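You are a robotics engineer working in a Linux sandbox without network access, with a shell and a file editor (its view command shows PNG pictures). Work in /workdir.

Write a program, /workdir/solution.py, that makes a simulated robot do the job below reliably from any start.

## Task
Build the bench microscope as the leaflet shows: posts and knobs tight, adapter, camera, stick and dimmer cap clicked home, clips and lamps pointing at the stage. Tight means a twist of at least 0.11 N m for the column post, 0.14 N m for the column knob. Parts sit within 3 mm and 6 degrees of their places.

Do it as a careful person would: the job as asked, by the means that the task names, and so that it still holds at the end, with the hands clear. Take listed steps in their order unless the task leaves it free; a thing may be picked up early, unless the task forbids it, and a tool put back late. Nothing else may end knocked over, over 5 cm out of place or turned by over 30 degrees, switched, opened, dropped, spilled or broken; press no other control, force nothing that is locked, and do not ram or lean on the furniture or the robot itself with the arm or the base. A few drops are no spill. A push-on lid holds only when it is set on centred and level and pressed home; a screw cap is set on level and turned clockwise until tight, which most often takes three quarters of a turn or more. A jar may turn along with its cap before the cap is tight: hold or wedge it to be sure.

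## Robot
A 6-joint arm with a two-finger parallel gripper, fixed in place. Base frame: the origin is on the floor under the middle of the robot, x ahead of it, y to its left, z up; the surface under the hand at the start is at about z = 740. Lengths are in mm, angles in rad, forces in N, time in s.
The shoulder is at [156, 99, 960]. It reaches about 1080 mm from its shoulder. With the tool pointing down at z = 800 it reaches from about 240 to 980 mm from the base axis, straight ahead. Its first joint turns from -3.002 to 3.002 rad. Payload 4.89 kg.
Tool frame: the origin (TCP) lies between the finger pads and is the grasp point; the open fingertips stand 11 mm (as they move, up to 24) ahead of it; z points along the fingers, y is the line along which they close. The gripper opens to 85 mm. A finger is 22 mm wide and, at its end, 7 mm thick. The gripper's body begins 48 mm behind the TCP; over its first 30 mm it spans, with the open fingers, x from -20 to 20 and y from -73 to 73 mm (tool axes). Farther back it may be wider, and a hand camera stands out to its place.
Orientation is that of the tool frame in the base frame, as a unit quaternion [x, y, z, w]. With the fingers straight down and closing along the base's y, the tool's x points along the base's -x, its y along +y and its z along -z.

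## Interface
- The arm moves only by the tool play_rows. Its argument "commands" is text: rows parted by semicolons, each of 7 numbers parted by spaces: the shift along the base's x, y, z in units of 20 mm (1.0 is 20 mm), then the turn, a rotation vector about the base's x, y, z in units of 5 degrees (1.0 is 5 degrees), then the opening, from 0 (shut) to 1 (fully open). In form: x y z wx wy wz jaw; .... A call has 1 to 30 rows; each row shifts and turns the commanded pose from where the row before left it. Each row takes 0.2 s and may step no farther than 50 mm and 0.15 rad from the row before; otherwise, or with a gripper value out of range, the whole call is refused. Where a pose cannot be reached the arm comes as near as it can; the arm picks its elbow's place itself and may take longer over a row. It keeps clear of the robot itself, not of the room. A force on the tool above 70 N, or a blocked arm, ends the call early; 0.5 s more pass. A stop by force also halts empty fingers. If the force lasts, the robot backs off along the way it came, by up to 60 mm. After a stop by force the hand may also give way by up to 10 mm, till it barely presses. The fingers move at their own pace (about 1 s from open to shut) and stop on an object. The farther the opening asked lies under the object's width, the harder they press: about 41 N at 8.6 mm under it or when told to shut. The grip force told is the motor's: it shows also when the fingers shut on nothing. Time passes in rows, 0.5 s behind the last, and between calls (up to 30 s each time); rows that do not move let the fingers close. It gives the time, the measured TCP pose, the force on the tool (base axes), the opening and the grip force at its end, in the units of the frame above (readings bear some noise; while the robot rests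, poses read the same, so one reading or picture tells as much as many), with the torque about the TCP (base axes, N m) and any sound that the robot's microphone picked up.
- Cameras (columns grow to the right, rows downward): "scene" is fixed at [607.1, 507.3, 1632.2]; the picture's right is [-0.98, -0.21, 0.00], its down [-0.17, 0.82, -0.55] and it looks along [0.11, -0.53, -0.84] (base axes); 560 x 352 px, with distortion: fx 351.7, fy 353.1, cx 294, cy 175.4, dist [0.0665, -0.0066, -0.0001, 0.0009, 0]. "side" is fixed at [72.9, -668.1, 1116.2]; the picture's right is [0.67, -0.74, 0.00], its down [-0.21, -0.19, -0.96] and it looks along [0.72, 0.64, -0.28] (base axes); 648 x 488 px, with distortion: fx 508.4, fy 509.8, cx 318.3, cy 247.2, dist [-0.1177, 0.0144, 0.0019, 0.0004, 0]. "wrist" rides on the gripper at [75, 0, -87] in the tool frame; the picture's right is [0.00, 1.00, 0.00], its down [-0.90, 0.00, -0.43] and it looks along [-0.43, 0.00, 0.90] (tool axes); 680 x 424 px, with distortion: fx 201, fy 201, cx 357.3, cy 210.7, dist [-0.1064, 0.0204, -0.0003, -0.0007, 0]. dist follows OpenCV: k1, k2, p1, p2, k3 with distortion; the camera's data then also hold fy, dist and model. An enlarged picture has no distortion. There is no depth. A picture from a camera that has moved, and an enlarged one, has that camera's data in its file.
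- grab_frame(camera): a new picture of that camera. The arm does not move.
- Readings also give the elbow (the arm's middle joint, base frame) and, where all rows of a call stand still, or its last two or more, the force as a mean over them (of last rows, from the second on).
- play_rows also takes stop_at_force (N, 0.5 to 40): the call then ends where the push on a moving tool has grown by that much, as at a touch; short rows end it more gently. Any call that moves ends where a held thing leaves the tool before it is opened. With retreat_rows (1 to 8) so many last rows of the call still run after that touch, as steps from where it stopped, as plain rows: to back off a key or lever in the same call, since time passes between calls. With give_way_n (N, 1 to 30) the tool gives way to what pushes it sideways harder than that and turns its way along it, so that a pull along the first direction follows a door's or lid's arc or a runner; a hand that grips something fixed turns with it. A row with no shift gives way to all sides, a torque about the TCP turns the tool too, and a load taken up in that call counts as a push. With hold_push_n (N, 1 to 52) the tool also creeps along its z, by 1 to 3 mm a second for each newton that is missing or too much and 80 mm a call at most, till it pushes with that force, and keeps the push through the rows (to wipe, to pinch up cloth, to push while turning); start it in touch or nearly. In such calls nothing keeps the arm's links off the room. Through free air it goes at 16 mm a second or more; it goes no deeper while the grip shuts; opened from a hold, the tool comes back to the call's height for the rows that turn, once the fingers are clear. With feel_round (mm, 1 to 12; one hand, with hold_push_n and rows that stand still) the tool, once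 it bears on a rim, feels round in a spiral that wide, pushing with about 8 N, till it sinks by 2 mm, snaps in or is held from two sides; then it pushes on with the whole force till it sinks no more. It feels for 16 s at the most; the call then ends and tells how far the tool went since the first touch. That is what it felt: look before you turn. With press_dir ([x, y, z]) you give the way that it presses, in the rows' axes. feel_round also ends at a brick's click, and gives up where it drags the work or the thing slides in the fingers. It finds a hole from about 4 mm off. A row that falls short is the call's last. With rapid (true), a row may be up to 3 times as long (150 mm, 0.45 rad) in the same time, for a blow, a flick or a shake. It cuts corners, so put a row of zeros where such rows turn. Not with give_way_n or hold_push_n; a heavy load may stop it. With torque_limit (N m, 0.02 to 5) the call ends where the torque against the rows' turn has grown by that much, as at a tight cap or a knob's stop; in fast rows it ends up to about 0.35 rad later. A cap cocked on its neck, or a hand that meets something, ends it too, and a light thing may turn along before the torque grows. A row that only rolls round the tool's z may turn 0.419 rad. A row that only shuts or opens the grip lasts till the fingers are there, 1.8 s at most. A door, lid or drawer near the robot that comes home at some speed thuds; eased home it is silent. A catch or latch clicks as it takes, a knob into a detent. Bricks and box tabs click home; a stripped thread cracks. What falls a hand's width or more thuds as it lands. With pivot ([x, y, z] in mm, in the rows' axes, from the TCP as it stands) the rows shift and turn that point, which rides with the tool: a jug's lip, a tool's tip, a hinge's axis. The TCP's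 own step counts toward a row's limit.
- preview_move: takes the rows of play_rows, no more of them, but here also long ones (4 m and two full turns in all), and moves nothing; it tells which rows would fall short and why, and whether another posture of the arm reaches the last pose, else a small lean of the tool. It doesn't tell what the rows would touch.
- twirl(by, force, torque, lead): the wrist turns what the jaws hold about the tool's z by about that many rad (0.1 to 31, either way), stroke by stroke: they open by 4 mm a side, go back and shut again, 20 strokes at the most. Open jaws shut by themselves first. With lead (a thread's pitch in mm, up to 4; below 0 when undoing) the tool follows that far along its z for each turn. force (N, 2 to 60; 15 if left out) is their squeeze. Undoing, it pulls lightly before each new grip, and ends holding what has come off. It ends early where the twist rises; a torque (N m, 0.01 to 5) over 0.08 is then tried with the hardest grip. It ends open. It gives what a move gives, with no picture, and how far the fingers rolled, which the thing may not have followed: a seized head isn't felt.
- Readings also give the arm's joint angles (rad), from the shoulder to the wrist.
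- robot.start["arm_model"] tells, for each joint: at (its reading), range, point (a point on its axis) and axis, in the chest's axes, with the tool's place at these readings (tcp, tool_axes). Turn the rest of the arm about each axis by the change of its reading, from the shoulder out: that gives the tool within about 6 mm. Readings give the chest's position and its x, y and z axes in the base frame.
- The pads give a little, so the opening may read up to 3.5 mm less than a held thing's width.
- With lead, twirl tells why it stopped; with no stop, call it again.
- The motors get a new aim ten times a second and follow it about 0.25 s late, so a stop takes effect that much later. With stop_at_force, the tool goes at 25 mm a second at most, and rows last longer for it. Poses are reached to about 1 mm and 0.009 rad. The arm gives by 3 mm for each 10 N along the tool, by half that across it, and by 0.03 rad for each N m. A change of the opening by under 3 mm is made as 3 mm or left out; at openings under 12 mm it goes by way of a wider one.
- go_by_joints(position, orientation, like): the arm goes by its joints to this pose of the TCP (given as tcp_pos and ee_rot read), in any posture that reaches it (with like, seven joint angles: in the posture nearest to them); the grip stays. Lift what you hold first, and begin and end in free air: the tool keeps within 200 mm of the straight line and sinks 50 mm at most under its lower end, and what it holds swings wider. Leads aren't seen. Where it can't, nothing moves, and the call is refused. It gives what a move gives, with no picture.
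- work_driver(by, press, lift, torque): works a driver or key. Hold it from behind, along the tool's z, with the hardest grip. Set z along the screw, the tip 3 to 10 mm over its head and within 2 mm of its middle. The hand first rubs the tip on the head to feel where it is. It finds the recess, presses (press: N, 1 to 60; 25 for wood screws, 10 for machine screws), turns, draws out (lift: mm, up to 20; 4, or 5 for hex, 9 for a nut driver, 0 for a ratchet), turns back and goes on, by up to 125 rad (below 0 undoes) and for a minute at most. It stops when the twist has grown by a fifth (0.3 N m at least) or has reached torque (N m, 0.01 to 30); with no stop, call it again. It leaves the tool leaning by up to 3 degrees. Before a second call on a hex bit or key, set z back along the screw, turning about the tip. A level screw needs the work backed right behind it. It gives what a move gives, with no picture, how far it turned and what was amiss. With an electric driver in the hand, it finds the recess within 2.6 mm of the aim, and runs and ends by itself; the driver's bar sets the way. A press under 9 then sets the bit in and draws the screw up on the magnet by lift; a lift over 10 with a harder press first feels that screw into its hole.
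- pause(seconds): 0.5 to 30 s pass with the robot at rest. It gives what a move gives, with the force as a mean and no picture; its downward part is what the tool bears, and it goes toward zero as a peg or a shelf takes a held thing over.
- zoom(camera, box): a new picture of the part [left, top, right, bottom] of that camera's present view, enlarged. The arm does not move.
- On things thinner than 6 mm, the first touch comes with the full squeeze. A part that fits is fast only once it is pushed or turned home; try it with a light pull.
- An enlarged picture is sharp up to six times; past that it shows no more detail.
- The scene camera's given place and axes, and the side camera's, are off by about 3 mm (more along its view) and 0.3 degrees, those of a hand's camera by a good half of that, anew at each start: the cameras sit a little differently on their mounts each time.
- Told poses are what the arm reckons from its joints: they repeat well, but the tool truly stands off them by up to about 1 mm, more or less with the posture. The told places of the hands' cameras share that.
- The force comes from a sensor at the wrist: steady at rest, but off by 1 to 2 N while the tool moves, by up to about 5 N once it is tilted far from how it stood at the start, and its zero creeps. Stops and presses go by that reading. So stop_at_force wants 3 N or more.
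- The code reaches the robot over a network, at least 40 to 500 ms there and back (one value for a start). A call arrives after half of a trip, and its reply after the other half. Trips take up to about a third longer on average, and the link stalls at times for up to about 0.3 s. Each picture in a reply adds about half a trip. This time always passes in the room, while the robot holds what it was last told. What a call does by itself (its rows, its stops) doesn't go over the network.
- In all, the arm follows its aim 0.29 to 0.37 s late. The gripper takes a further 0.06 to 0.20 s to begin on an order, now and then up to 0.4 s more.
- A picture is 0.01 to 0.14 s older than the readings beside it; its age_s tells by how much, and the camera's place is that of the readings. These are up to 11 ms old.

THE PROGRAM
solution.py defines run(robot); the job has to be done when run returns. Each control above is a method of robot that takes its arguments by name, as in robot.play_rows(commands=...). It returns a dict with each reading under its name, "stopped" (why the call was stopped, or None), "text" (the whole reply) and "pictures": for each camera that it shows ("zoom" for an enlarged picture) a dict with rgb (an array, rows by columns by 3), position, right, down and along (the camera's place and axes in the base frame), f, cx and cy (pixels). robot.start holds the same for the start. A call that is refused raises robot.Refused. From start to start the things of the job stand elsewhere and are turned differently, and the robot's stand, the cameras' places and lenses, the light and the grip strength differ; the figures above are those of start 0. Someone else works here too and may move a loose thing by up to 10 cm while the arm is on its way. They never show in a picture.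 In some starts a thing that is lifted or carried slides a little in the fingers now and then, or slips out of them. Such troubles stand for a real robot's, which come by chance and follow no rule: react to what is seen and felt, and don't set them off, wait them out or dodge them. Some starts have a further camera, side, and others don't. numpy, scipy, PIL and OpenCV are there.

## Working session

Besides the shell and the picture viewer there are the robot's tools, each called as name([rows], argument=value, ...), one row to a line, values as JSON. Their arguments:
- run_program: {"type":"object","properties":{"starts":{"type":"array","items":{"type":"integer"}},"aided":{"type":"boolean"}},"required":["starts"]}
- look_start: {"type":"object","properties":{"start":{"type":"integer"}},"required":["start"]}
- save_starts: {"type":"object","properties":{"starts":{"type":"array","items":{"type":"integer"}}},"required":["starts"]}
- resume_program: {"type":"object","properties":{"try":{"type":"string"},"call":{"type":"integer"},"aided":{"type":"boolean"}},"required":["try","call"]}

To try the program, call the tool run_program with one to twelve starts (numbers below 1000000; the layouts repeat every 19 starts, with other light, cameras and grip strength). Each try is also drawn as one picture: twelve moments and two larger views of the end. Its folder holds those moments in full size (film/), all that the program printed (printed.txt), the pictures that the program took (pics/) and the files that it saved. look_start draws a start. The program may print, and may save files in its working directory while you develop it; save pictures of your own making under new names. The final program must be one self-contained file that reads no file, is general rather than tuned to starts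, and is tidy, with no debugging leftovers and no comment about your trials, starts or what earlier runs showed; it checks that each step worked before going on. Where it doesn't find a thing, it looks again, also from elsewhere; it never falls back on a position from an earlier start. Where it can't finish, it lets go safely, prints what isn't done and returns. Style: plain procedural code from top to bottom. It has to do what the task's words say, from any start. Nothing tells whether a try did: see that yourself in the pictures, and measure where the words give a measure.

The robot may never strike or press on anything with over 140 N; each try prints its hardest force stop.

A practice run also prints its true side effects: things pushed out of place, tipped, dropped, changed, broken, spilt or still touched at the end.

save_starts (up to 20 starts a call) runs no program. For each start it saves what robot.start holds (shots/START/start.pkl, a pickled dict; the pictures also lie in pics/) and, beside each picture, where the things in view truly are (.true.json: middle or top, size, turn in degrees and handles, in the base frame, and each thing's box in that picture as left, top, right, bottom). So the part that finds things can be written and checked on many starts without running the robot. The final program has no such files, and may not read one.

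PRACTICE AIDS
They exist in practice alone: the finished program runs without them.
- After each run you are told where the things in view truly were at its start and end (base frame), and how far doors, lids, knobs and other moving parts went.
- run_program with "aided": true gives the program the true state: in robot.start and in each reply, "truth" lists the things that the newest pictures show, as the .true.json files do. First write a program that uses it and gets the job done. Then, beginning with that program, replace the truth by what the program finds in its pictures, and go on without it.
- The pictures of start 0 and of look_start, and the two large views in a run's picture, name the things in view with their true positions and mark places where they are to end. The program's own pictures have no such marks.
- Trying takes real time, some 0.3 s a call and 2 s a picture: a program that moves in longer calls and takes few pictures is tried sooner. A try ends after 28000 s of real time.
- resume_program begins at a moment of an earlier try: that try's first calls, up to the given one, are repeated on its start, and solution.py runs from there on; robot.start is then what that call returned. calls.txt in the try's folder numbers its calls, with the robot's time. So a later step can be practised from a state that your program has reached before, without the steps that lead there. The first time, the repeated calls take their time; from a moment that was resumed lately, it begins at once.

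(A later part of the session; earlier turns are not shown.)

```bash
cd /workdir/dev; cat 40_arm.py 45_room.py 50_move.py
```

```text
# ---------------------------------------------------------------- the arm

def read_arm(start):
    """Link lengths and joint ranges of the six-joint arm."""
    model = start['arm_model']
    points = np.array(model['point'])[[0, 1, 3, 4, 5, 6]] + start['chest position']
    tcp = np.array(model['tcp']) + start['chest position']
    across, along = np.array(model['axis'][1]), np.array(model['axis'][6])
    flat = np.eye(3) - np.outer(across, across)
    forward = -np.array(model['axis'][5])
    return Record(origin=vec(*points[0, :2], points[1, 2]), side=(points[4] - points[0]) @ across,
                  upper=np.linalg.norm(flat @ (points[2] - points[1])),
                  fore=np.linalg.norm(flat @ (points[3] - points[2])),
                  wrist=(points[5] - points[4]) @ forward, hand=(tcp - points[4]) @ along,
                  ranges=np.array(model['range'])[[0, 1, 3, 4, 5, 6]])


def joints_for(arm, tools):
    """Joint angles for tool poses, elbow up, and whether they are comfortably within reach."""
    centre = tools[..., :3, 3] - arm.hand * tools[..., :3, 2] - arm.origin
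    span = np.maximum(np.linalg.norm(centre[..., :2], axis=-1), arm.side + 1)
    pan = np.arctan2(centre[..., 1], centre[..., 0]) - np.arcsin(arm.side / span)
    rest = turn(Z, -np.degrees(pan)) @ tools[..., :3, :3] @ DOWN
    pitch = np.arctan2(rest[..., 0, 2], rest[..., 2, 2])
    swing = np.arcsin(np.clip(rest[..., 1, 2], -1, 1))
    roll = -np.arctan2(rest[..., 1, 0], rest[..., 1, 1])
    out = np.sqrt(span ** 2 - arm.side ** 2) - arm.wrist * np.cos(pitch)
    up = centre[..., 2] + arm.wrist * np.sin(pitch)
    elbow = np.arccos(np.clip((out ** 2 + up ** 2 - arm.upper ** 2 - arm.fore ** 2) / (2 * arm.upper * arm.fore), -1, 1))
    lift = np.arctan2(out, up) - np.arctan2(arm.fore * np.sin(elbow), arm.upper + arm.fore * np.cos(elbow))
    joints = np.stack([pan, lift, elbow, lift + elbow - pitch, swing + math.pi / 2, roll], -1)
    in_range = np.all((joints > arm.ranges[:, 0] + 0.1) & (joints < arm.ranges[:, 1] - 0.1), -1)
    off_stand = (out * np.cos(pan) > 200) | ((out > 190) & (up > 0))
    return joints, in_range & off_stand & (elbow > 0.3) & (np.abs(swing) < 0.97) & (np.abs(pitch) < 1.3)


def arm_points(arm, joints):
    """Elbow, both wrist joints, the wrist's centre and the tool's pose."""
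    pan, lift, elbow, bend, swing, roll = np.degrees(np.moveaxis(joints, -1, 0))
    plane = turn(Z, pan)
    wrist = plane @ turn(Y, lift + elbow - bend)
    rotation = wrist @ turn(X, 90 - swing) @ DOWN @ turn(Z, roll)
    a = arm.origin + arm.upper * (plane @ turn(Y, lift))[..., 2]
    b = a + arm.fore * (plane @ turn(Y, lift + elbow))[..., 2]
    c = b + arm.side * plane[..., 1]
    d = c + arm.wrist * wrist[..., 0]
    return a, b, c, d, pose(d + arm.hand * rotation[..., 2], rotation)


# ---------------------------------------------------------------- the room that the hand needs

# The hand always comes and goes straight down and up, so maps of heights (1 mm cells) tell where it fits.
MAP_HALF = vec(420, 620)
MARGINS, MARGIN_COSTS = (1, 3, 7, 14), vec(1.5, 0.6, 0.25)
LINK_SKIN = 62 * directions(120)[60:]


def map_cells(job, points):
    cell = (points[..., :2] - job.map_middle + MAP_HALF).clip(0, 2 * MAP_HALF - 1).astype(int)
    return cell[..., 0] * int(2 * MAP_HALF[1]) + cell[..., 1]


def map_points(job, spacing):
    """The middles of the map's cells, if these were some mm wide."""
    points = grid(vec(*job.map_middle, 0), *(MAP_HALF - spacing / 2), spacing)
    return points.reshape(*(2 * MAP_HALF / spacing).astype(int), 3)


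def heap(job, heights, points):
    np.maximum.at(heights.reshape(-1), map_cells(job, points), points[:, 2])


def room(job, but=None):
    """For each cell of the map, the height of what is within each margin of it; one thing may be left out."""
    things = [thing for thing in job.things if thing is not but]
    key = [thing.pose.tobytes() for thing in things]
    if job.room is None or job.room.key != key or job.room.floor is not job.floor:
        heights, layers = job.floor.copy(), []
        heap(job, heights, np.vstack([np.zeros((0, 3))] + [apply(thing.pose, thing.kind.points) for thing in things]))
        for margin in range(1, MARGINS[-1] + 1):
            heights = cv2.dilate(heights, cv2.getStructuringElement(cv2.MORPH_RECT if margin % 2 else cv2.MORPH_CROSS, (3, 3)))
            if margin in MARGINS:
                layers.append(heights.ravel())
        job.room = Record(key=key, floor=job.floor, layers=np.stack(layers, 1))
    return job.room.layers


def clutter_heights(job, views):
    """Heights of all that is not a known part: ground, and what no view shows to be empty above it."""
    for view in views:
        prepare(view, job.things)
        view.covered = cv2.dilate(view.covered, np.ones((3, 3), np.uint8))
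    bare = job.colours[[STUFFS.index('mat'), STUFFS.index('table')]].max(0) > 0.2
    columns = map_points(job, 4)
    rise = np.zeros(columns.shape[:2], np.float32)
    columns[..., 2] = ground(job, columns)
    growing = np.flatnonzero(np.ones(rise.shape))
    for level in range(4, 200, 4):
        points = columns.reshape(-1, 3)[growing] + level * Z
        empty, filled, framed = np.zeros((3, len(points)))
        for view in views:
            pixels = project(view, points)[0]
            index = cells(view, *pixels.T)
            free, plain = view.covered.take(index) == 0, bare[view.colours.take(index)]
            empty += free & plain
            filled += free & ~plain
            framed += in_picture(view, pixels)
        rise.ravel()[growing[((filled >= 2) | (framed < 2)) & (empty <= 0.2 * filled)]] = level + 2
        growing = growing[rise.ravel()[growing] > level - 10]
    # No view tells the height of what is broad. Cloth and paper rise gently, and the floor does not rise at all.
    taken = cv2.morphologyEx((rise > 0).astype(np.uint8), cv2.MORPH_CLOSE, np.ones((4, 4)))
    broad = cv2.morphologyEx(taken, cv2.MORPH_OPEN, cv2.getStructuringElement(cv2.MORPH_ELLIPSE, (17, 17)))
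    slope = 22 + 2.2 * cv2.distanceTransform(taken, cv2.DIST_L2, 3)
    rise = np.where(cv2.dilate(broad, np.ones((9, 9))) > 0, np.minimum(rise, np.minimum(slope, 70)), rise)
    from_mat = columns - job.slabs[0].pose[:3, 3]
    rise[from_mat[..., 0] < np.where(broad, -155, -193)] = 0
    # The leaflet stands behind the mat and leans back; its paper is too like the table to be told by colour.
    rise = np.maximum(rise, 1.3 * (from_mat[..., 0] - 226) * (from_mat[..., 1] > -215))
    return (ground(job, map_points(job, 1)) + np.kron(rise, np.ones((4, 4)))).astype(np.float32)


@functools.lru_cache(64)
def hand_points(width, sparse=False):
    """Points all over the hand at an opening; the farther from the fingertips, the more room they claim."""
    random, points = np.random.default_rng(0), []
    for body in gripper(width):
        spacing, extra = (2, 0) if body.middle[2] > -22 else (4, 2) if body.middle[2] > -80 else (9, 6)
        rows = [body.corners] + [edge_samples(body, spacing * (4 if sparse else 1), random)[:, :3]]
        rows += [] if sparse else [skin_samples(body, 2 * spacing, random)[:, :3]]
        points.append(np.vstack(rows) + extra * unit(np.vstack(rows) - body.middle))
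    return np.vstack(points)


def link_points(job, tools):
    """Points on the undersides of the forearm and the wrist joints."""
    elbow, *wrist = arm_points(job.arm, joints_for(job.arm, tools)[0])[:4]
    middles = np.stack([*wrist, 0.75 * wrist[0] + 0.25 * elbow, (wrist[1] + wrist[2]) / 2], -2)
    return (middles[..., None, :] + LINK_SKIN).reshape(*tools.shape[:-2], -1, 3)


def headroom(job, layers, points):
    """How far sets of points are above the map, at each margin."""
    return np.min(points[..., 2:] - layers[map_cells(job, points)], -2)


def crowding(job, layers, points):
    """What it costs that sets of points come near to things; infinite if they would touch."""
    gaps = headroom(job, layers, points)
    cost = 2 / np.maximum(gaps[..., 0], 0.8) + (gaps[..., 1:] < 0.8) @ MARGIN_COSTS
    return np.where(gaps[..., 0] > 0.8, cost, np.inf)


def free_spots(job, layers, count, radius):
    """Places on mat or base plate that are far from everything and easy to reach: rows of x, y, z and a cost."""
    points = map_points(job, 4)
    points[..., 2] = ground(job, points)
    level = (np.abs(layers[map_cells(job, points), 1] - points[..., 2]) < 1) & (points[..., 2] > job.table)
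    spare = 4 * cv2.distanceTransform(level.astype(np.uint8), cv2.DIST_L2, 3) - radius
    costs = 8 / np.maximum(spare + 6, 1) + np.maximum(-spare, 0) + np.abs(np.linalg.norm(points[..., :2], axis=-1) - 660) / 600
    costs[~level] = np.inf
    spots = []
    while len(spots) < count and (not spots or costs.min() < spots[0][3] + 2):
        spots.append(np.r_[points.reshape(-1, 3)[costs.argmin()], costs.min()])
        costs[np.linalg.norm(points - spots[-1][:3], axis=-1) < 45] = np.inf
    return np.array(spots) - (0, 0, 0, spots[0][3])


# ---------------------------------------------------------------- moving

TALLEST = 125


class Mishap(Exception):
    """A step did not go as planned."""


def note(job, reply):
    job.tool = pose(reply['tcp_pos'], Rotation.from_quat(reply['ee_rot']).as_matrix())
    job.width, job.force = reply['gripper_width'], np.array(reply['ft_force'], float)
    job.clicked = job.clicked or 'snap' in str(reply.get('heard'))
    return reply['stopped']


def play(job, path, **options):
    """Runs through poses, one to a row; returns why it stopped, or None."""
    for first in range(0, len(path), 30):
        poses = np.array([job.aim, *path[first:first + 30]])
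        turns = Rotation.from_matrix(poses[1:, :3, :3] @ np.swapaxes(poses[:-1, :3, :3], 1, 2)).as_rotvec()
        rows = np.column_stack([np.diff(poses[:, :3, 3], axis=0) / 20, np.degrees(turns) / 5, np.full(len(turns), job.jaw / 85)])
        stopped = note(job, job.robot.play_rows(commands='; '.join(' '.join(f'{v:.4f}' for v in row) for row in rows), **options))
        astray = np.linalg.norm(job.tool[:3, 3] - poses[-1, :3, 3]) > 8 and 'hold_push_n' not in options
        job.aim = job.tool if stopped or astray or 'hold_push_n' in options else poses[-1]
        if job.held and (job.width < 1.5 < job.held.pinch.width - 1 or 'left the tool' in str(stopped)):
            name, job.held, job.stale = job.held.kind.name, None, True
            raise Mishap(f'the {name} slipped out of the fingers')
        if stopped or astray:
            return stopped or 'the arm fell short'
    return None


def line(start, end, step, turn_step=0.14):
    """Poses from start to end in even steps."""
    shift, spin = end[:3, 3] - start[:3, 3], Rotation.from_matrix(end[:3, :3] @ start[:3, :3].T).as_rotvec()
    count = max(1, math.ceil(max(np.linalg.norm(shift) / step, np.linalg.norm(spin) / turn_step)))
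    share = np.arange(1, count + 1)[:, None] / count
    return pose(start[:3, 3] + share * shift, Rotation.from_rotvec(share * spin).as_matrix() @ start[:3, :3])


def route(job, start, end):
    """Poses along an easy swing of the joints, with a gentle start and stop."""
    first, last = joints_for(job.arm, np.array([start, end]))[0]
    for count in range(2, 120):
        pace = np.minimum(np.minimum(np.arange(1, count + 1), np.arange(count, 0, -1)), 3)
        share = np.r_[0, np.cumsum(pace)][:, None] / pace.sum()
        path = arm_points(job.arm, first + share * (last - first))[-1]
        path[:, :3, 3] += (1 - share) * (start[:3, 3] - path[0, :3, 3]) + share * (end[:3, 3] - path[-1, :3, 3])
        path[:, 2, 3] = start[2, 3] + share[:, 0] * (end[2, 3] - start[2, 3])
        turns = Rotation.from_matrix(path[1:, :3, :3] @ np.swapaxes(path[:-1, :3, :3], 1, 2)).magnitude()
        if turns.max() < 0.145 and np.linalg.norm(np.diff(path[:, :3, 3], axis=0), axis=1).max() < 48:
            break
    return path


def lift_needed(job, tools, jaw, tallest=TALLEST):
    """How much higher the tool would have to be to pass over everything, and over the tallest part wherever it is."""
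    points = [apply(tools, hand_points(round(job.width), True)), link_points(job, tools)]
    points.append(apply(tools @ job.held.grip, job.held.kind.points[::4]) - 3 * Z if job.held else apply(tools, hand_points(jaw, True)))
    points = np.concatenate(points, -2)
    return np.maximum(15 - headroom(job, room(job), points)[..., -1], job.table + tallest - points[..., 2].min(-1))


def raised(job, tool, level):
    """The pose lifted to a level, and drawn in as far as the arm's reach asks."""
    tool = shifted(tool, max(level - tool[2, 3], 0) * Z)
    tools = shifted(tool, -np.outer(np.arange(0, 120, 5), unit(tool[:3, 3] * (1, 1, 0))))
    return tools[np.argmax(joints_for(job.arm, tools)[1])]


def travel(job, target, jaw=85):
    """Goes to a pose: up as far as needed, across and down. An empty hand opens to jaw on the way."""
    path = route(job, job.aim, target)
    path = np.vstack([path[:1]] + [line(a, b, 14, 0.08) for a, b in zip(path, path[1:])])
    lift = lift_needed(job, path, jaw)
    level = np.max((path[:, 2, 3] + lift)[lift > 3], initial=0)
    start, end = raised(job, job.aim, level), raised(job, target, level)
    if start[2, 3] > job.aim[2, 3] + 1:
        go(job, line(job.aim, start, 25))
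    job.jaw = job.jaw if job.held else jaw
    down = [end] + [*line(end, target, 25)] * int(end[2, 3] > target[2, 3] + 1)
    go(job, [*route(job, job.aim, end)[1:], *down, target])


def go(job, path):
    stopped = play(job, path)
    if stopped:
        raise Mishap(stopped)


def hover(job, tool, jaw=85):
    """Goes to high over a pose."""
    travel(job, raised(job, tool, tool[2, 3] + max(lift_needed(job, tool, jaw), 30)), jaw)


def steer(job, tool, *heights):
    """Comes down over a pose by stages, each taking out the error that the last has left; tells whether the way was free."""
    for stage, height in enumerate(heights):
        job.aim = shifted(job.tool, (tool - job.tool)[:3, 3] * (1, 1, 0) * 0.4 * (stage > 0))
        if play(job, line(job.aim, shifted(tool, min(height, job.aim[2, 3] - tool[2, 3]) * Z), 4.5, 0.03), stop_at_force=4.5):
            return False
    return True


def come_down(job, tool, height):
    """Comes down from hovering, well in line before anything is near; tells whether the way was free."""
    clear = max(lift_needed(job, tool, round(job.jaw), 0), height + 8)
    if np.linalg.norm(job.tool[:2, 3] - tool[:2, 3]) > 6:
        go(job, line(job.aim, shifted(tool, max(clear, lift_needed(job, tool, round(job.jaw))) * Z), 10, 0.06))
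    return steer(job, tool, clear, clear - 8, *[height] * int(clear > height + 9))


def lower(job, tool, *stages):
    """Goes straight down until it touches; each stage is a height over the pose and the mm per row till there."""
    for height, pace in stages:
        drop = job.aim[2, 3] - tool[2, 3] - height
        if drop > 0.3 and play(job, line(job.aim, shifted(job.aim, -drop * Z), pace), stop_at_force=4.5):
            break
    return job.tool[2, 3] - tool[2, 3]


def set_jaw(job, opening):
    job.jaw = opening
    play(job, [job.aim])


def rise(job):
    """Goes straight up until the hand is clear of everything."""
    go(job, line(job.aim, raised(job, job.aim, job.aim[2, 3] + max(lift_needed(job, job.aim, round(job.jaw)), 5)), 20))
```

```bash
cd /workdir/dev; cat 55_look.py 60_grasp.py
```

```text
# ---------------------------------------------------------------- looking

VIEW_WAYS = np.vstack([turn(Z, np.arange(0, 360, 45)) @ turn(Y, 32) @ Z, turn(Y, -5) @ Z])


def picture(job, target, times):
    """An enlarged view, from the wrist camera, of what is around a point."""
    lens, size = job.lens, vec(*job.lens['rgb'].shape[1::-1])
    matrix = np.array([[lens['f'], 0, lens['cx']], [0, lens['fy'], lens['cy']], [0, 0, 1]])
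    seen = apply(inverse(job.tool @ job.mount), target[None])
    pixel = cv2.projectPoints(seen, np.zeros(3), np.zeros(3), matrix, np.array(lens['dist'], float))[0].ravel()
    half = size / 2 / times
    pixel = pixel.clip(half, size - half)
    box = [int(v) for v in (*(pixel - half), *(pixel + half))]
    return view_of(job, job.robot.zoom(camera='wrist', box=box)['pictures']['zoom'])


def picture_of(job, target, radius):
    distance = np.linalg.norm(apply(job.tool, job.mount[:3, 3]) - target)
    return picture(job, target, np.clip(distance / (radius + 12), 1.5, 5.5))


def view_pose(job, target, way, distance, yaw=0):
    """A free pose, within reach, from which the camera sees the target from about the given way; or None."""
    for back in range(0, 300, 30):
        eyes = target + np.outer(distance + np.arange(0, 200, 20), way) - back * unit(target * (1, 1, 0))
        rays = (target - eyes) @ turn(Z, yaw)
        ahead = np.degrees(np.arctan2(rays[:, 0], -rays[:, 2]))
        for pitch in (ahead - ahead.clip(2, 12), ahead + 6):
            rotations = turn(Z, yaw) @ turn(Y, -pitch) @ DOWN
            tools = pose(eyes - rotations @ job.mount[:3, 3], rotations)
            tools = tools[joints_for(job.arm, tools)[1]]
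            tools = tools[lift_needed(job, tools, 85) < 0] if len(tools) else tools
            if len(tools):
                return tools[0]
    return None


def close_views(job, thing, count):
    """Pictures of a thing from nearby, from different sides on which little is in the way."""
    target, marks = middle_of(thing), apply(thing.pose, spread(thing.kind.skin[:, :3], 40))
    near = [other for other in job.things if other is not thing and np.linalg.norm(middle_of(other) - target) < 200]
    tools = [view_pose(job, target, way, 165 + thing.kind.radius) for way in VIEW_WAYS]
    tools = np.array([tool for tool in tools if tool is not None]).reshape(-1, 4, 4)
    eyes, merit, views = apply(tools, job.mount[:3, 3]), np.ones(len(tools)), []
    for k, eye in enumerate(eyes):
        covered = [hidden(other.kind.solids, apply(inverse(other.pose), marks), apply(inverse(other.pose), eye)) for other in near]
        breadth = np.maximum(frontality(thing.kind, apply(inverse(thing.pose), eye)), 0).mean()
        merit[k] = (1.2 - np.mean(np.any(covered, 0))) * math.sqrt(breadth) * 600 / (100 + np.linalg.norm(eye - target))
    for _ in range(min(count, len(tools))):
        k = np.argmax(merit - np.linalg.norm(tools[:, :3, 3] - job.tool[:3, 3], axis=1) / 2000 + job.random.uniform(0, 0.05, len(merit)))
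        travel(job, tools[k])
        views.append(picture_of(job, target, 1.15 * thing.kind.radius))
        merit = merit * np.minimum(angle_between(eyes - target, eyes[k] - target) / 42, 1)
    return views


def guess_mat_colour(view):
    """The colour that is common in a picture, along with the table's colour as it goes with it."""
    pixels = np.log(view.image[::6, ::6].reshape(-1, 3) + 1.0)
    trials = spread(pixels[pixels.min(1) > 4], 300)
    counts = []
    for wanted in (trials, np.minimum(trials + np.log(1.38 * vec(*COLOURS['table'][0][0])), math.log(256))):
        miss = pixels - wanted[:, None]
        counts.append(np.sum((np.ptp(miss, axis=2) < 0.07) & (np.abs(miss.mean(2)) < 0.15), 1))
    return np.exp(trials[np.argmax(np.minimum(*counts))])


def find_base(job):
    """Looks over the bench from high up, from one place after another, for the base plate."""
    for x, y in ((680, -40), (680, 220), (680, -300), (520, -40), (820, -40)):
        target = vec(x, y, job.table)
        tool = view_pose(job, target, turn(Y, -10) @ Z, 460)
        if tool is None:
            continue
        travel(job, tool)
        view = picture(job, target, 1.4)
        job.colours = colour_table(guess_mat_colour(view))
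        base = search(job, job.kinds['base'], (target, 200, 260), [view], [])
        if base and base.belief > 0.25:
            base.pose = pose(middle_of(base) * (1, 1, 0) + (job.table + BASE_OVER_TABLE) * Z, turn(Z, heading(base.pose[:3, 0])))
            return base
    raise Mishap('the base plate is nowhere to be seen')


def calibrate(job, views):
    """Fits the base plate, whichever way round it is, and the camera's seat on the hand together."""
    fits = [refine(job, job.base.kind, job.base.pose @ pose(rotation=turn(Z, yaw)), views, [], (8, 6, 4, 3, 2, 1.2, 0.8, 0.6),
                   calibrate=True) for yaw in (0, 90, 180, 270)]
    fit = max(fits, key=lambda fit: fit.edges)
    if fit.edges < 0.5:
        raise Mishap('the base plate is not seen clearly')
    job.mount_error = job.mount_error @ fit.mount_change
    for view in views:
        view.pose = view.told @ job.mount_error
    job.base.pose = pose(fit.pose[:3, 3], turn(Z, heading(fit.pose[:3, 0])))
    job.table = job.base.pose[2, 3] - BASE_OVER_TABLE


def sweep(job):
    """Pictures of the whole bench, row by row."""
    views, offset = [], job.random.uniform(-30, 30, 3) * bool(job.views)
    for row, x in enumerate((-170, -80, 10, 100, 190)):
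        for y in np.arange(-380 + 45 * (row % 2), 440, 180)[::(-1) ** row]:
            target = apply(job.base.pose, vec(x, y, -BASE_OVER_MAT) + offset)
            tool = view_pose(job, target, turn(Y, -8) @ Z, 315)
            if tool is not None:
                travel(job, tool)
                views.append(picture(job, target, 2.2))
    return views


def learn_bench(job):
    """Finds the base plate and the mat, and learns the camera's seat and the colours."""
    job.base = find_base(job)
    views = []
    for yaw, lean in ((-100, 15), (0, 38), (0, -12), (100, 15)):
        tool = view_pose(job, job.base.pose[:3, 3], turn(Z, yaw) @ turn(Y, -lean) @ Z, 250, yaw)
        if tool is not None:
            travel(job, tool)
            views.append(picture(job, job.base.pose[:3, 3], 2))
    calibrate(job, views)
    job.views = sweep(job)
    calibrate(job, views + job.views)
    job.map_middle, job.things = job.base.pose[:2, 3], [job.base]
    around = apply(job.base.pose, grid(-BASE_OVER_MAT * Z, 130, 300, 8))
    pixels = [view.image[tuple(project(view, around[in_sight(view, around, job.things)])[0].astype(int).T[::-1])] for view in job.views]
    job.colours = colour_table(np.median(np.vstack(pixels), 0))
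    mat, flat = job.kinds['mat'], vec(20, 20, 0.01, 0.01, 0.01, 3)
    starts = job.base.pose @ pose(grid(-BASE_OVER_MAT * Z, 30, 30, 30))
    fits = [refine(job, mat, start, job.views, job.things, (20, 12, 8, 4, 2, 1), flat) for start in starts]
    job.slabs = [max(fits, key=lambda fit: fit.edges), job.base]
    beside = shifted(job.slabs[0].pose, (BASE_OVER_MAT - BASE_OVER_TABLE) * Z)
    job.kit = refine(job, job.kinds['cleaning kit'], beside, job.views, [], (8, 5, 3, 2), vec(8, 8, 0.01, 0.01, 0.01, 1))


def take_stock(job, first=None):
    """Finds all that lies loose in the sweep's pictures, beginning with one kind, and maps the rest.

    What is missing or doubtful after a first round is sought again, harder, with the other things known.
    """
    before, fixed = job.things, [job.base, job.kit] + [step.part for step in job.steps if step.done]
    job.things, patch = list(fixed), (job.base.pose[:3, 3] + 45 * X, 235, 460)
    for effort in (1, 4):
        for kind in sorted(list(job.kinds.values())[3:], key=lambda kind: kind is not first):
            hints = [thing.pose for thing in before if thing.kind is kind]
            job.things = [thing for thing in job.things if thing in fixed or thing.kind is not kind or thing.belief > 0.5]
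            for _ in range(kind.count - len(things_of(job, kind.name))):
                fit = search(job, kind, patch, job.views, job.things, hints, effort)
                if fit is None or fit.belief < (0.2 if kind.grips else 0.35):
                    break
                job.things.append(fit)
                if kind.name == 'stage plate' and abs(middle_of(fit)[2] - job.slabs[0].pose[2, 3] - 12) < 3:
                    under = pose(middle_of(fit) - 12 * Z, turn(Z, heading(fit.pose[:3, 0])))
                    job.things.append(Record(kind=job.kinds['stand'], pose=under, belief=1))
        before = job.things
    if job.holders is None:
        job.holders = np.vstack([np.zeros((0, 3))] + [holder_points(job, thing) for thing in job.things
                                                      if thing.kind.holder and abs(thing.pose[2, 2]) > 0.995])
    job.floor = clutter_heights(job, job.views)
    heap(job, job.floor, job.holders)


def holder_points(job, thing):
    foot = pose((*middle_of(thing)[:2], job.slabs[0].pose[2, 3]), turn(Z, heading(thing.pose[:3, 0])))
    return apply(foot, thing.kind.holder.points)


def survey(job, first):
    job.views, job.stale = sweep(job), False
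    take_stock(job, first)


def things_of(job, name):
    return [thing for thing in job.things if thing.kind.name == name]


def others_than(job, thing):
    return [other for other in job.things if other is not thing]


def squared_up(job, fit, views, others):
    """The fit of a part that seems to stand upright, made exactly so if the views agree."""
    if fit.kind.reversible and fit.pose[2, 2] < -0.5:
        fit.pose = fit.pose @ pose(2 * fit.kind.middle, turn(X, 180))
    if angle_between(fit.pose[:3, 2], Z) > 4:
        return fit.pose
    place = nudged(fit.pose, 0, rotation_onto(fit.pose[:3, 2], Z), fit.kind.key.middle)
    upright = refine(job, fit.kind, place, views, others, (1.5, 1, 0.7, 0.5), vec(1, 1, 1, 0.01, 0.01, 2))
    return upright.pose if upright.edges > 0.9 * fit.edges else fit.pose


def inspect(job, thing, count=3):
    """Looks closely at a part and corrects its pose; tells whether it is there."""
    others = others_than(job, thing)
    for count in (count, 3):
        views = close_views(job, thing, count)
        fit = search(job, thing.kind, (apply(thing.pose, thing.kind.key.middle), 25, 25), views, others, [thing.pose])
        if fit is None or fit.belief < 0.22:
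            return False
        moved = np.linalg.norm(middle_of(fit) - middle_of(thing))
        thing.pose, thing.belief = squared_up(job, fit, views, others), fit.belief
        if moved < 12 and fit.belief > 0.38:
            break
    return fit.belief > 0.3


def locate(job, step, wanted):
    """A part for the step, freshly seen: one that has fallen on the base plate, else the wanted one if it gave no trouble."""
    def preference(thing):
        trouble = sum(np.linalg.norm(failed[:3, 3] - middle_of(thing)) < thing.kind.radius + 20 for failed in job.failures)
        on_base = ground(job, middle_of(thing)[None])[0] > job.base.pose[2, 3] - 1
        return engaged(job, step, thing.pose), 4 * on_base - trouble, thing is wanted, thing.belief

    for _ in range(4):
        if job.stale:
            survey(job, step.kind)
        used = [other.part for other in job.steps if other.done]
        loose = [thing for thing in job.things if thing.kind is step.kind and thing not in used]
        if loose:
            thing = max(loose, key=preference)
            if inspect(job, thing, 2 if engaged(job, step, thing.pose) else 3):
                return thing
            job.mirages.append(thing)
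        job.stale = True
    return None


# ---------------------------------------------------------------- planning grasps

FAIR_GRASP = 14


def holds_of(kind):
    """Each way in which the hand can stand to one of the part's grips; lean 0 is from straight above."""
    holds = []
    for number, grip in enumerate(kind.grips):
        for side, closing in enumerate(grip.axes):
            for lean in np.arange(0, 360, 7.5 if kind.radius < 30 and kind.period else 15):
                along = turn(closing, lean) @ (X if closing[2] else -Z)
                holds.append(Record(grip=grip, lean=lean, key=(number, lean, side if kind.period else 0),
                                    pose=pose(grip.touch.mean(0), np.stack([np.cross(closing, along), closing, along], 1))))
    return holds


def pad_gap(x, z):
    """How far points are outside the outline of a finger whose tip is at z = 0."""
    return np.maximum(np.maximum(np.abs(x) - 11, z), 0.7 * (np.abs(x) - 8 + z))


def pinches(kind, hold):
    """Offsets of the hand within a hold at which the pads bear on the part, and how poor each grip is."""
    if hold.key not in kind.pinches:
        back, width = inverse(hold.pose), hold.grip.width
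        touch, body = apply(back, hold.grip.touch[::1 + 2 * (len(hold.grip.touch) > 300)]), apply(back, kind.points)
        reach, first, last = touch[:, 0].max() + 9, touch[:, 2].min(), touch[:, 2].max()
        xs = np.arange(-9, 10) * max(1.25, reach / 9)
        zs = np.arange(first + 3, min(last + 14, first + 60), max(1.25, (last - first) / 30))
        x, z = (values.reshape(-1, 1) for values in np.meshgrid(xs, zs))
        depth = -pad_gap(touch[:, 0] - x, touch[:, 2] - z)
        bears = (depth > 1) & (z - touch[:, 2] < 36)
        share = bears / np.maximum(bears.sum(1, keepdims=True), 1)
        centre = share @ touch
        extent = np.sqrt(np.maximum(share @ np.sum(touch ** 2, 1) - np.sum(centre ** 2, 1), 0))
        proud = body[np.abs(body[:, 1]) > width / 2 + 0.7]
        proud = spread(proud, min(len(proud), 400))
        gap = np.min(pad_gap(proud[:, 0] - x, proud[:, 2] - z), axis=1, initial=20)
        to_palm = np.min(np.where(np.abs(body[::6, 0] - x) < 22, body[::6, 2] - z + fingertip(width) + 47, 99), axis=1)
        cost = (6 / (extent + 1) + 9 / (np.maximum(depth.max(1), 0) + 1) + 2 / np.maximum(gap, 1)
                + np.linalg.norm(apply(back, kind.weight) - centre, axis=1) / 50
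                + np.abs(centre[:, 0] - x[:, 0]) / 12 + np.maximum(z[:, 0] - centre[:, 2] - 15, 0) / 6)
        good = (bears.sum(1) >= 4) & (gap > 1) & (to_palm > 6)
        kind.pinches[hold.key] = np.hstack([x, 0 * x, z - fingertip(width)])[good], cost[good]
    return kind.pinches[hold.key]


def awkwardness(job, tools):
    """What it costs to have the tool at these poses; infinite where it leans too far or is out of reach."""
    tilt, slant = angle_between(tools[..., :3, 2], -Z), np.degrees(np.arcsin(np.abs(tools[..., 2, 1]).clip(0, 1)))
    cost = np.full(tilt.shape, np.inf)
    likely = (tilt < 62) & (slant < 33) & (tools[..., 2, :3] @ vec(96, 0, -83) > 0)
    if likely.any():
        joints, reached = joints_for(job.arm, tools[likely])
        reached &= joints_for(job.arm, shifted(tools[likely], 70 * Z))[1]
        cost[likely] = np.where(reached, (tilt[likely] / 45) ** 2 + (slant[likely] / 18) ** 2 + 0.12 * np.abs(joints[:, 5]), np.inf)
    failures = sum((np.linalg.norm(tools[..., :3, 3] - failed[:3, 3], axis=-1) < 35)
                   & (np.sum(tools[..., :3, :3] * failed[:3, :3], (-1, -2)) > 2.85) for failed in job.failures)
    blocked = sum((np.linalg.norm(tools[..., :3, 3] - apply(failed, 20 * Z), axis=-1) < 12)
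                  & (np.abs(tools[..., :3, 1] @ failed[:3, 1]) > 0.9) for failed in job.failures)
    return cost + 3.0 * failures ** 2 + 1.5 * blocked ** 2


def blindness(job, kind, hold):
    """What it costs that a held part would hide its own foot from the wrist camera."""
    foot = spread(kind.points[kind.points[:, 2] < 2 * kind.middle[2] * 0.35], 40)
    eye = apply(hold.pose, job.mount[:3, 3] - 15 * Z)
    return 2.5 * max(1 - np.mean(~hidden(kind.solids, foot, eye)) / 0.25, 0)


def fit_hand(job, layers, kind, place, grasp, width, twirls=False):
    """The cost and the opening at which the hand can come down round a part, or leave it; else None."""
    tools = place @ grasp @ pose(rotation=turn(Z, np.arange(0, 360, 30 if twirls else 360)))
    if not joints_for(job.arm, tools[0])[1] or headroom(job, layers, link_points(job, tools[0]))[-1] < 0:
        return None
    for gap, penalty in ((5, 0), (3, 0.7), (9, 0.5), (18, 1))[:1 if twirls else 4]:
        opening = min(round(width + 2 * gap), 85)
        cost = crowding(job, layers, apply(tools, np.vstack([hand_points(opening), hand_points(round(width))]))).max()
        if cost < np.inf and not hidden(kind.solids, apply(grasp, hand_points(opening)), apply(inverse(place), 1e6 * Z), 1).any():
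            return cost + penalty, opening
    return None


def crowding_table(job, layers, kind, places, costs, grasps, width, spent):
    """What it costs, at each of a part's places, to have the hand at each of some grasps that differ by shifts.

    spent is what each grasp has cost so far; places that cannot compete are left at infinity.
    """
    table, hand = np.full((len(places), len(grasps)), np.inf), hand_points(round(width + 6), True)
    for k in np.argsort(costs)[:70]:
        if costs[k] + spent.min() >= np.min(table + spent) + 1:
            break
        points, origins = hand @ (places[k] @ grasps[0])[:3, :3].T, apply(places[k], grasps[:, :3, 3])
        lowest = points[np.argsort(points[:, 2])[:12]]
        live = np.flatnonzero(np.isfinite(spent) & (headroom(job, layers, origins[:, None] + lowest)[:, 0] > 0.8))
        live = live[np.argsort(spent[live])[:150]]
        if len(live) and headroom(job, layers, link_points(job, places[k] @ grasps[live[0]]))[-1] > 0:
            table[k, live] = costs[k] + crowding(job, layers, origins[live, None] + points)
    return table


def plan_move(job, thing, places, targets, step=None, upright_only=False):
    """The best grasp with which to take a part from one of some places to one of some targets, or None."""
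    kind, layers = thing.kind, room(job, thing)
    holds = [hold for hold in holds_of(kind) if hold.lean == 0 or not upright_only]
    frames, costs = np.array([hold.pose for hold in holds]), np.full((2, 1, len(holds)), np.inf).tolist()
    usable = np.arange(len(holds))
    for end in sorted((0, 1), key=lambda end: len((places, targets)[end].poses)):
        choice, costs[end] = (places, targets)[end], np.full((len((places, targets)[end].poses), len(holds)), np.inf)
        costs[end][:, usable] = choice.costs[:, None] + awkwardness(job, choice.poses[:, None] @ frames[usable])
        usable = np.flatnonzero(np.isfinite(costs[end]).any(0))
    screws = bool(step and step.twist)
    costs[0] += [3 * (screws and hold.lean != 0) for hold in holds]
    if step and step.swivels:
        costs[0][:, usable] += [blindness(job, kind, holds[k]) for k in usable]
    bounds, best, tried = costs[0].min(0) + costs[1].min(0), None, set()
    for k in np.argsort(bounds):
        hold, limit = holds[k], best.cost if best else np.inf
        if bounds[k] + 2 >= limit or len(tried) > (60 if best else 400):
            break
        offsets, pinching = pinches(kind, hold)
        grasps, twirls = hold.pose @ pose(offsets), screws and hold.lean == 0
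        spent, tables = np.where(twirls & (np.abs(offsets[:, 0]) > 0.1), np.inf, pinching), []
        for choice, cost in zip((places, targets), costs):
            if np.any(spent + (bounds[k] if not tables else cost[:, k].min()) < limit):
                tried.add(k)
                tables.append(crowding_table(job, layers, kind, choice.poses, cost[:, k], grasps, hold.grip.width, spent))
                spent = spent + tables[-1].min(0)
        for _ in range(12 * (len(tables) == 2)):
            totals = pinching + tables[0].min(0) + tables[1].min(0)
            i = np.argmin(totals)
            if totals[i] >= limit:
                break
            a, b = tables[0][:, i].argmin(), tables[1][:, i].argmin()
            taking = fit_hand(job, layers, kind, places.poses[a], grasps[i], hold.grip.width)
            leaving = taking and fit_hand(job, layers, kind, targets.poses[b], grasps[i], hold.grip.width, twirls)
            if not leaving:
                tables[bool(taking)][b if taking else a, i] = np.inf
                continue
            total = pinching[i] + costs[0][a, k] + costs[1][b, k] + taking[0] + leaving[0]
            if total < limit:
                best = Record(cost=total, place=places.poses[a], target=targets.poses[b], grasp=grasps[i], hold=hold,
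                              opening=taking[1], release=leaving[1], onward=50)
            break
    return best


def plan_detour(job, step, thing):
    """A move to a free spot, if possible to one from which the part is easy to take into its place; or None."""
    spots, plans = waiting_poses(job, thing), []
    for _ in range(8):
        onward = plan_move(job, thing, spots, goal_poses(job, step), step)
        if onward is None:
            break
        plan = plan_move(job, thing, choice_of(levelled(thing.kind, thing.pose)), spun(thing.kind, choice_of(onward.place)))
        if plan:
            plan.onward = onward.cost
            plans.append(plan)
            if plan.cost < max(FAIR_GRASP, onward.cost):
                break
        alike = (spots.poses[:, :3, 2] @ onward.place[:3, 2] > 0.9) & (spots.poses[:, 2, :3] @ onward.place[2, :3] > 0.9)
        spots.costs = np.where(alike, np.inf, spots.costs)
    if not plans:
        plans = [plan_move(job, thing, choice_of(levelled(thing.kind, thing.pose)), spun(thing.kind, waiting_poses(job, thing, 2)))]
    return min(plans, key=lambda plan: plan and plan.cost + plan.onward)


def levelled(kind, place):
    """A part's pose; a round one is turned about its axis until its y is level."""
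    axis = place[:3, 2]
    if kind.period:
        return place
    level = unit(np.cross(axis, Z)) if abs(axis[2]) < 0.995 else unit(np.cross(axis, X))
    return pose(place[:3, 3], np.stack([np.cross(level, axis), level, axis], 1))


def choice_of(poses, costs=0.0):
    """Poses to choose from, each at a cost."""
    poses = np.reshape(poses, (-1, 4, 4))
    return Record(poses=poses, costs=np.zeros(len(poses)) + costs)


def spun(kind, choice):
    """A choice of poses, widened by every turn of a round part about its axis."""
    spins = pose(rotation=turn(Z, np.arange(0, 360, 360 if kind.period else 15)))
    return choice_of(choice.poses[:, None] @ spins, np.repeat(choice.costs, len(spins)))


def goal_poses(job, step):
    """The poses at which a part may go into its place; one that swivels can be turned later."""
    kind = step.kind
    yaws = np.arange(0, 360, 15 if step.swivels else kind.period or 15)
    poses = goal_of(job, step) @ pose(rotation=turn(Z, yaws))
    if kind.reversible:
        poses, yaws = np.vstack([poses, poses @ pose(2 * kind.middle, turn(X, 180))]), np.tile(yaws, 2)
    return choice_of(poses, 3.0 * step.swivels * (yaws > 0))


def waiting_poses(job, thing, count=7):
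    """Poses on free spots at which a part can wait to be taken anew."""
    kind = thing.kind
    downs = [down for down in kind.rests if abs(down[2]) < 0.5][:2]
    if np.ptp(kind.corners[kind.corners[:, 2] < 0.1, :2], axis=0).min() > 0.32 * kind.weight[2]:
        downs.append(-Z)
    rotations = np.array([levelled(kind, pose(rotation=rotation))[:3, :3] for down in downs for rotation in resting(kind, down, 20)])
    places = -(rotations @ kind.middle) * (1, 1, 0) - np.outer((kind.corners @ rotations[:, 2].T).min(0), Z)
    spots = free_spots(job, room(job, thing), count, kind.radius)
    return choice_of(pose(spots[:, None, :3] + places, rotations), (spots[:, 3:] + angle_between(rotations[:, :, 2], Z) / 60).ravel())
```

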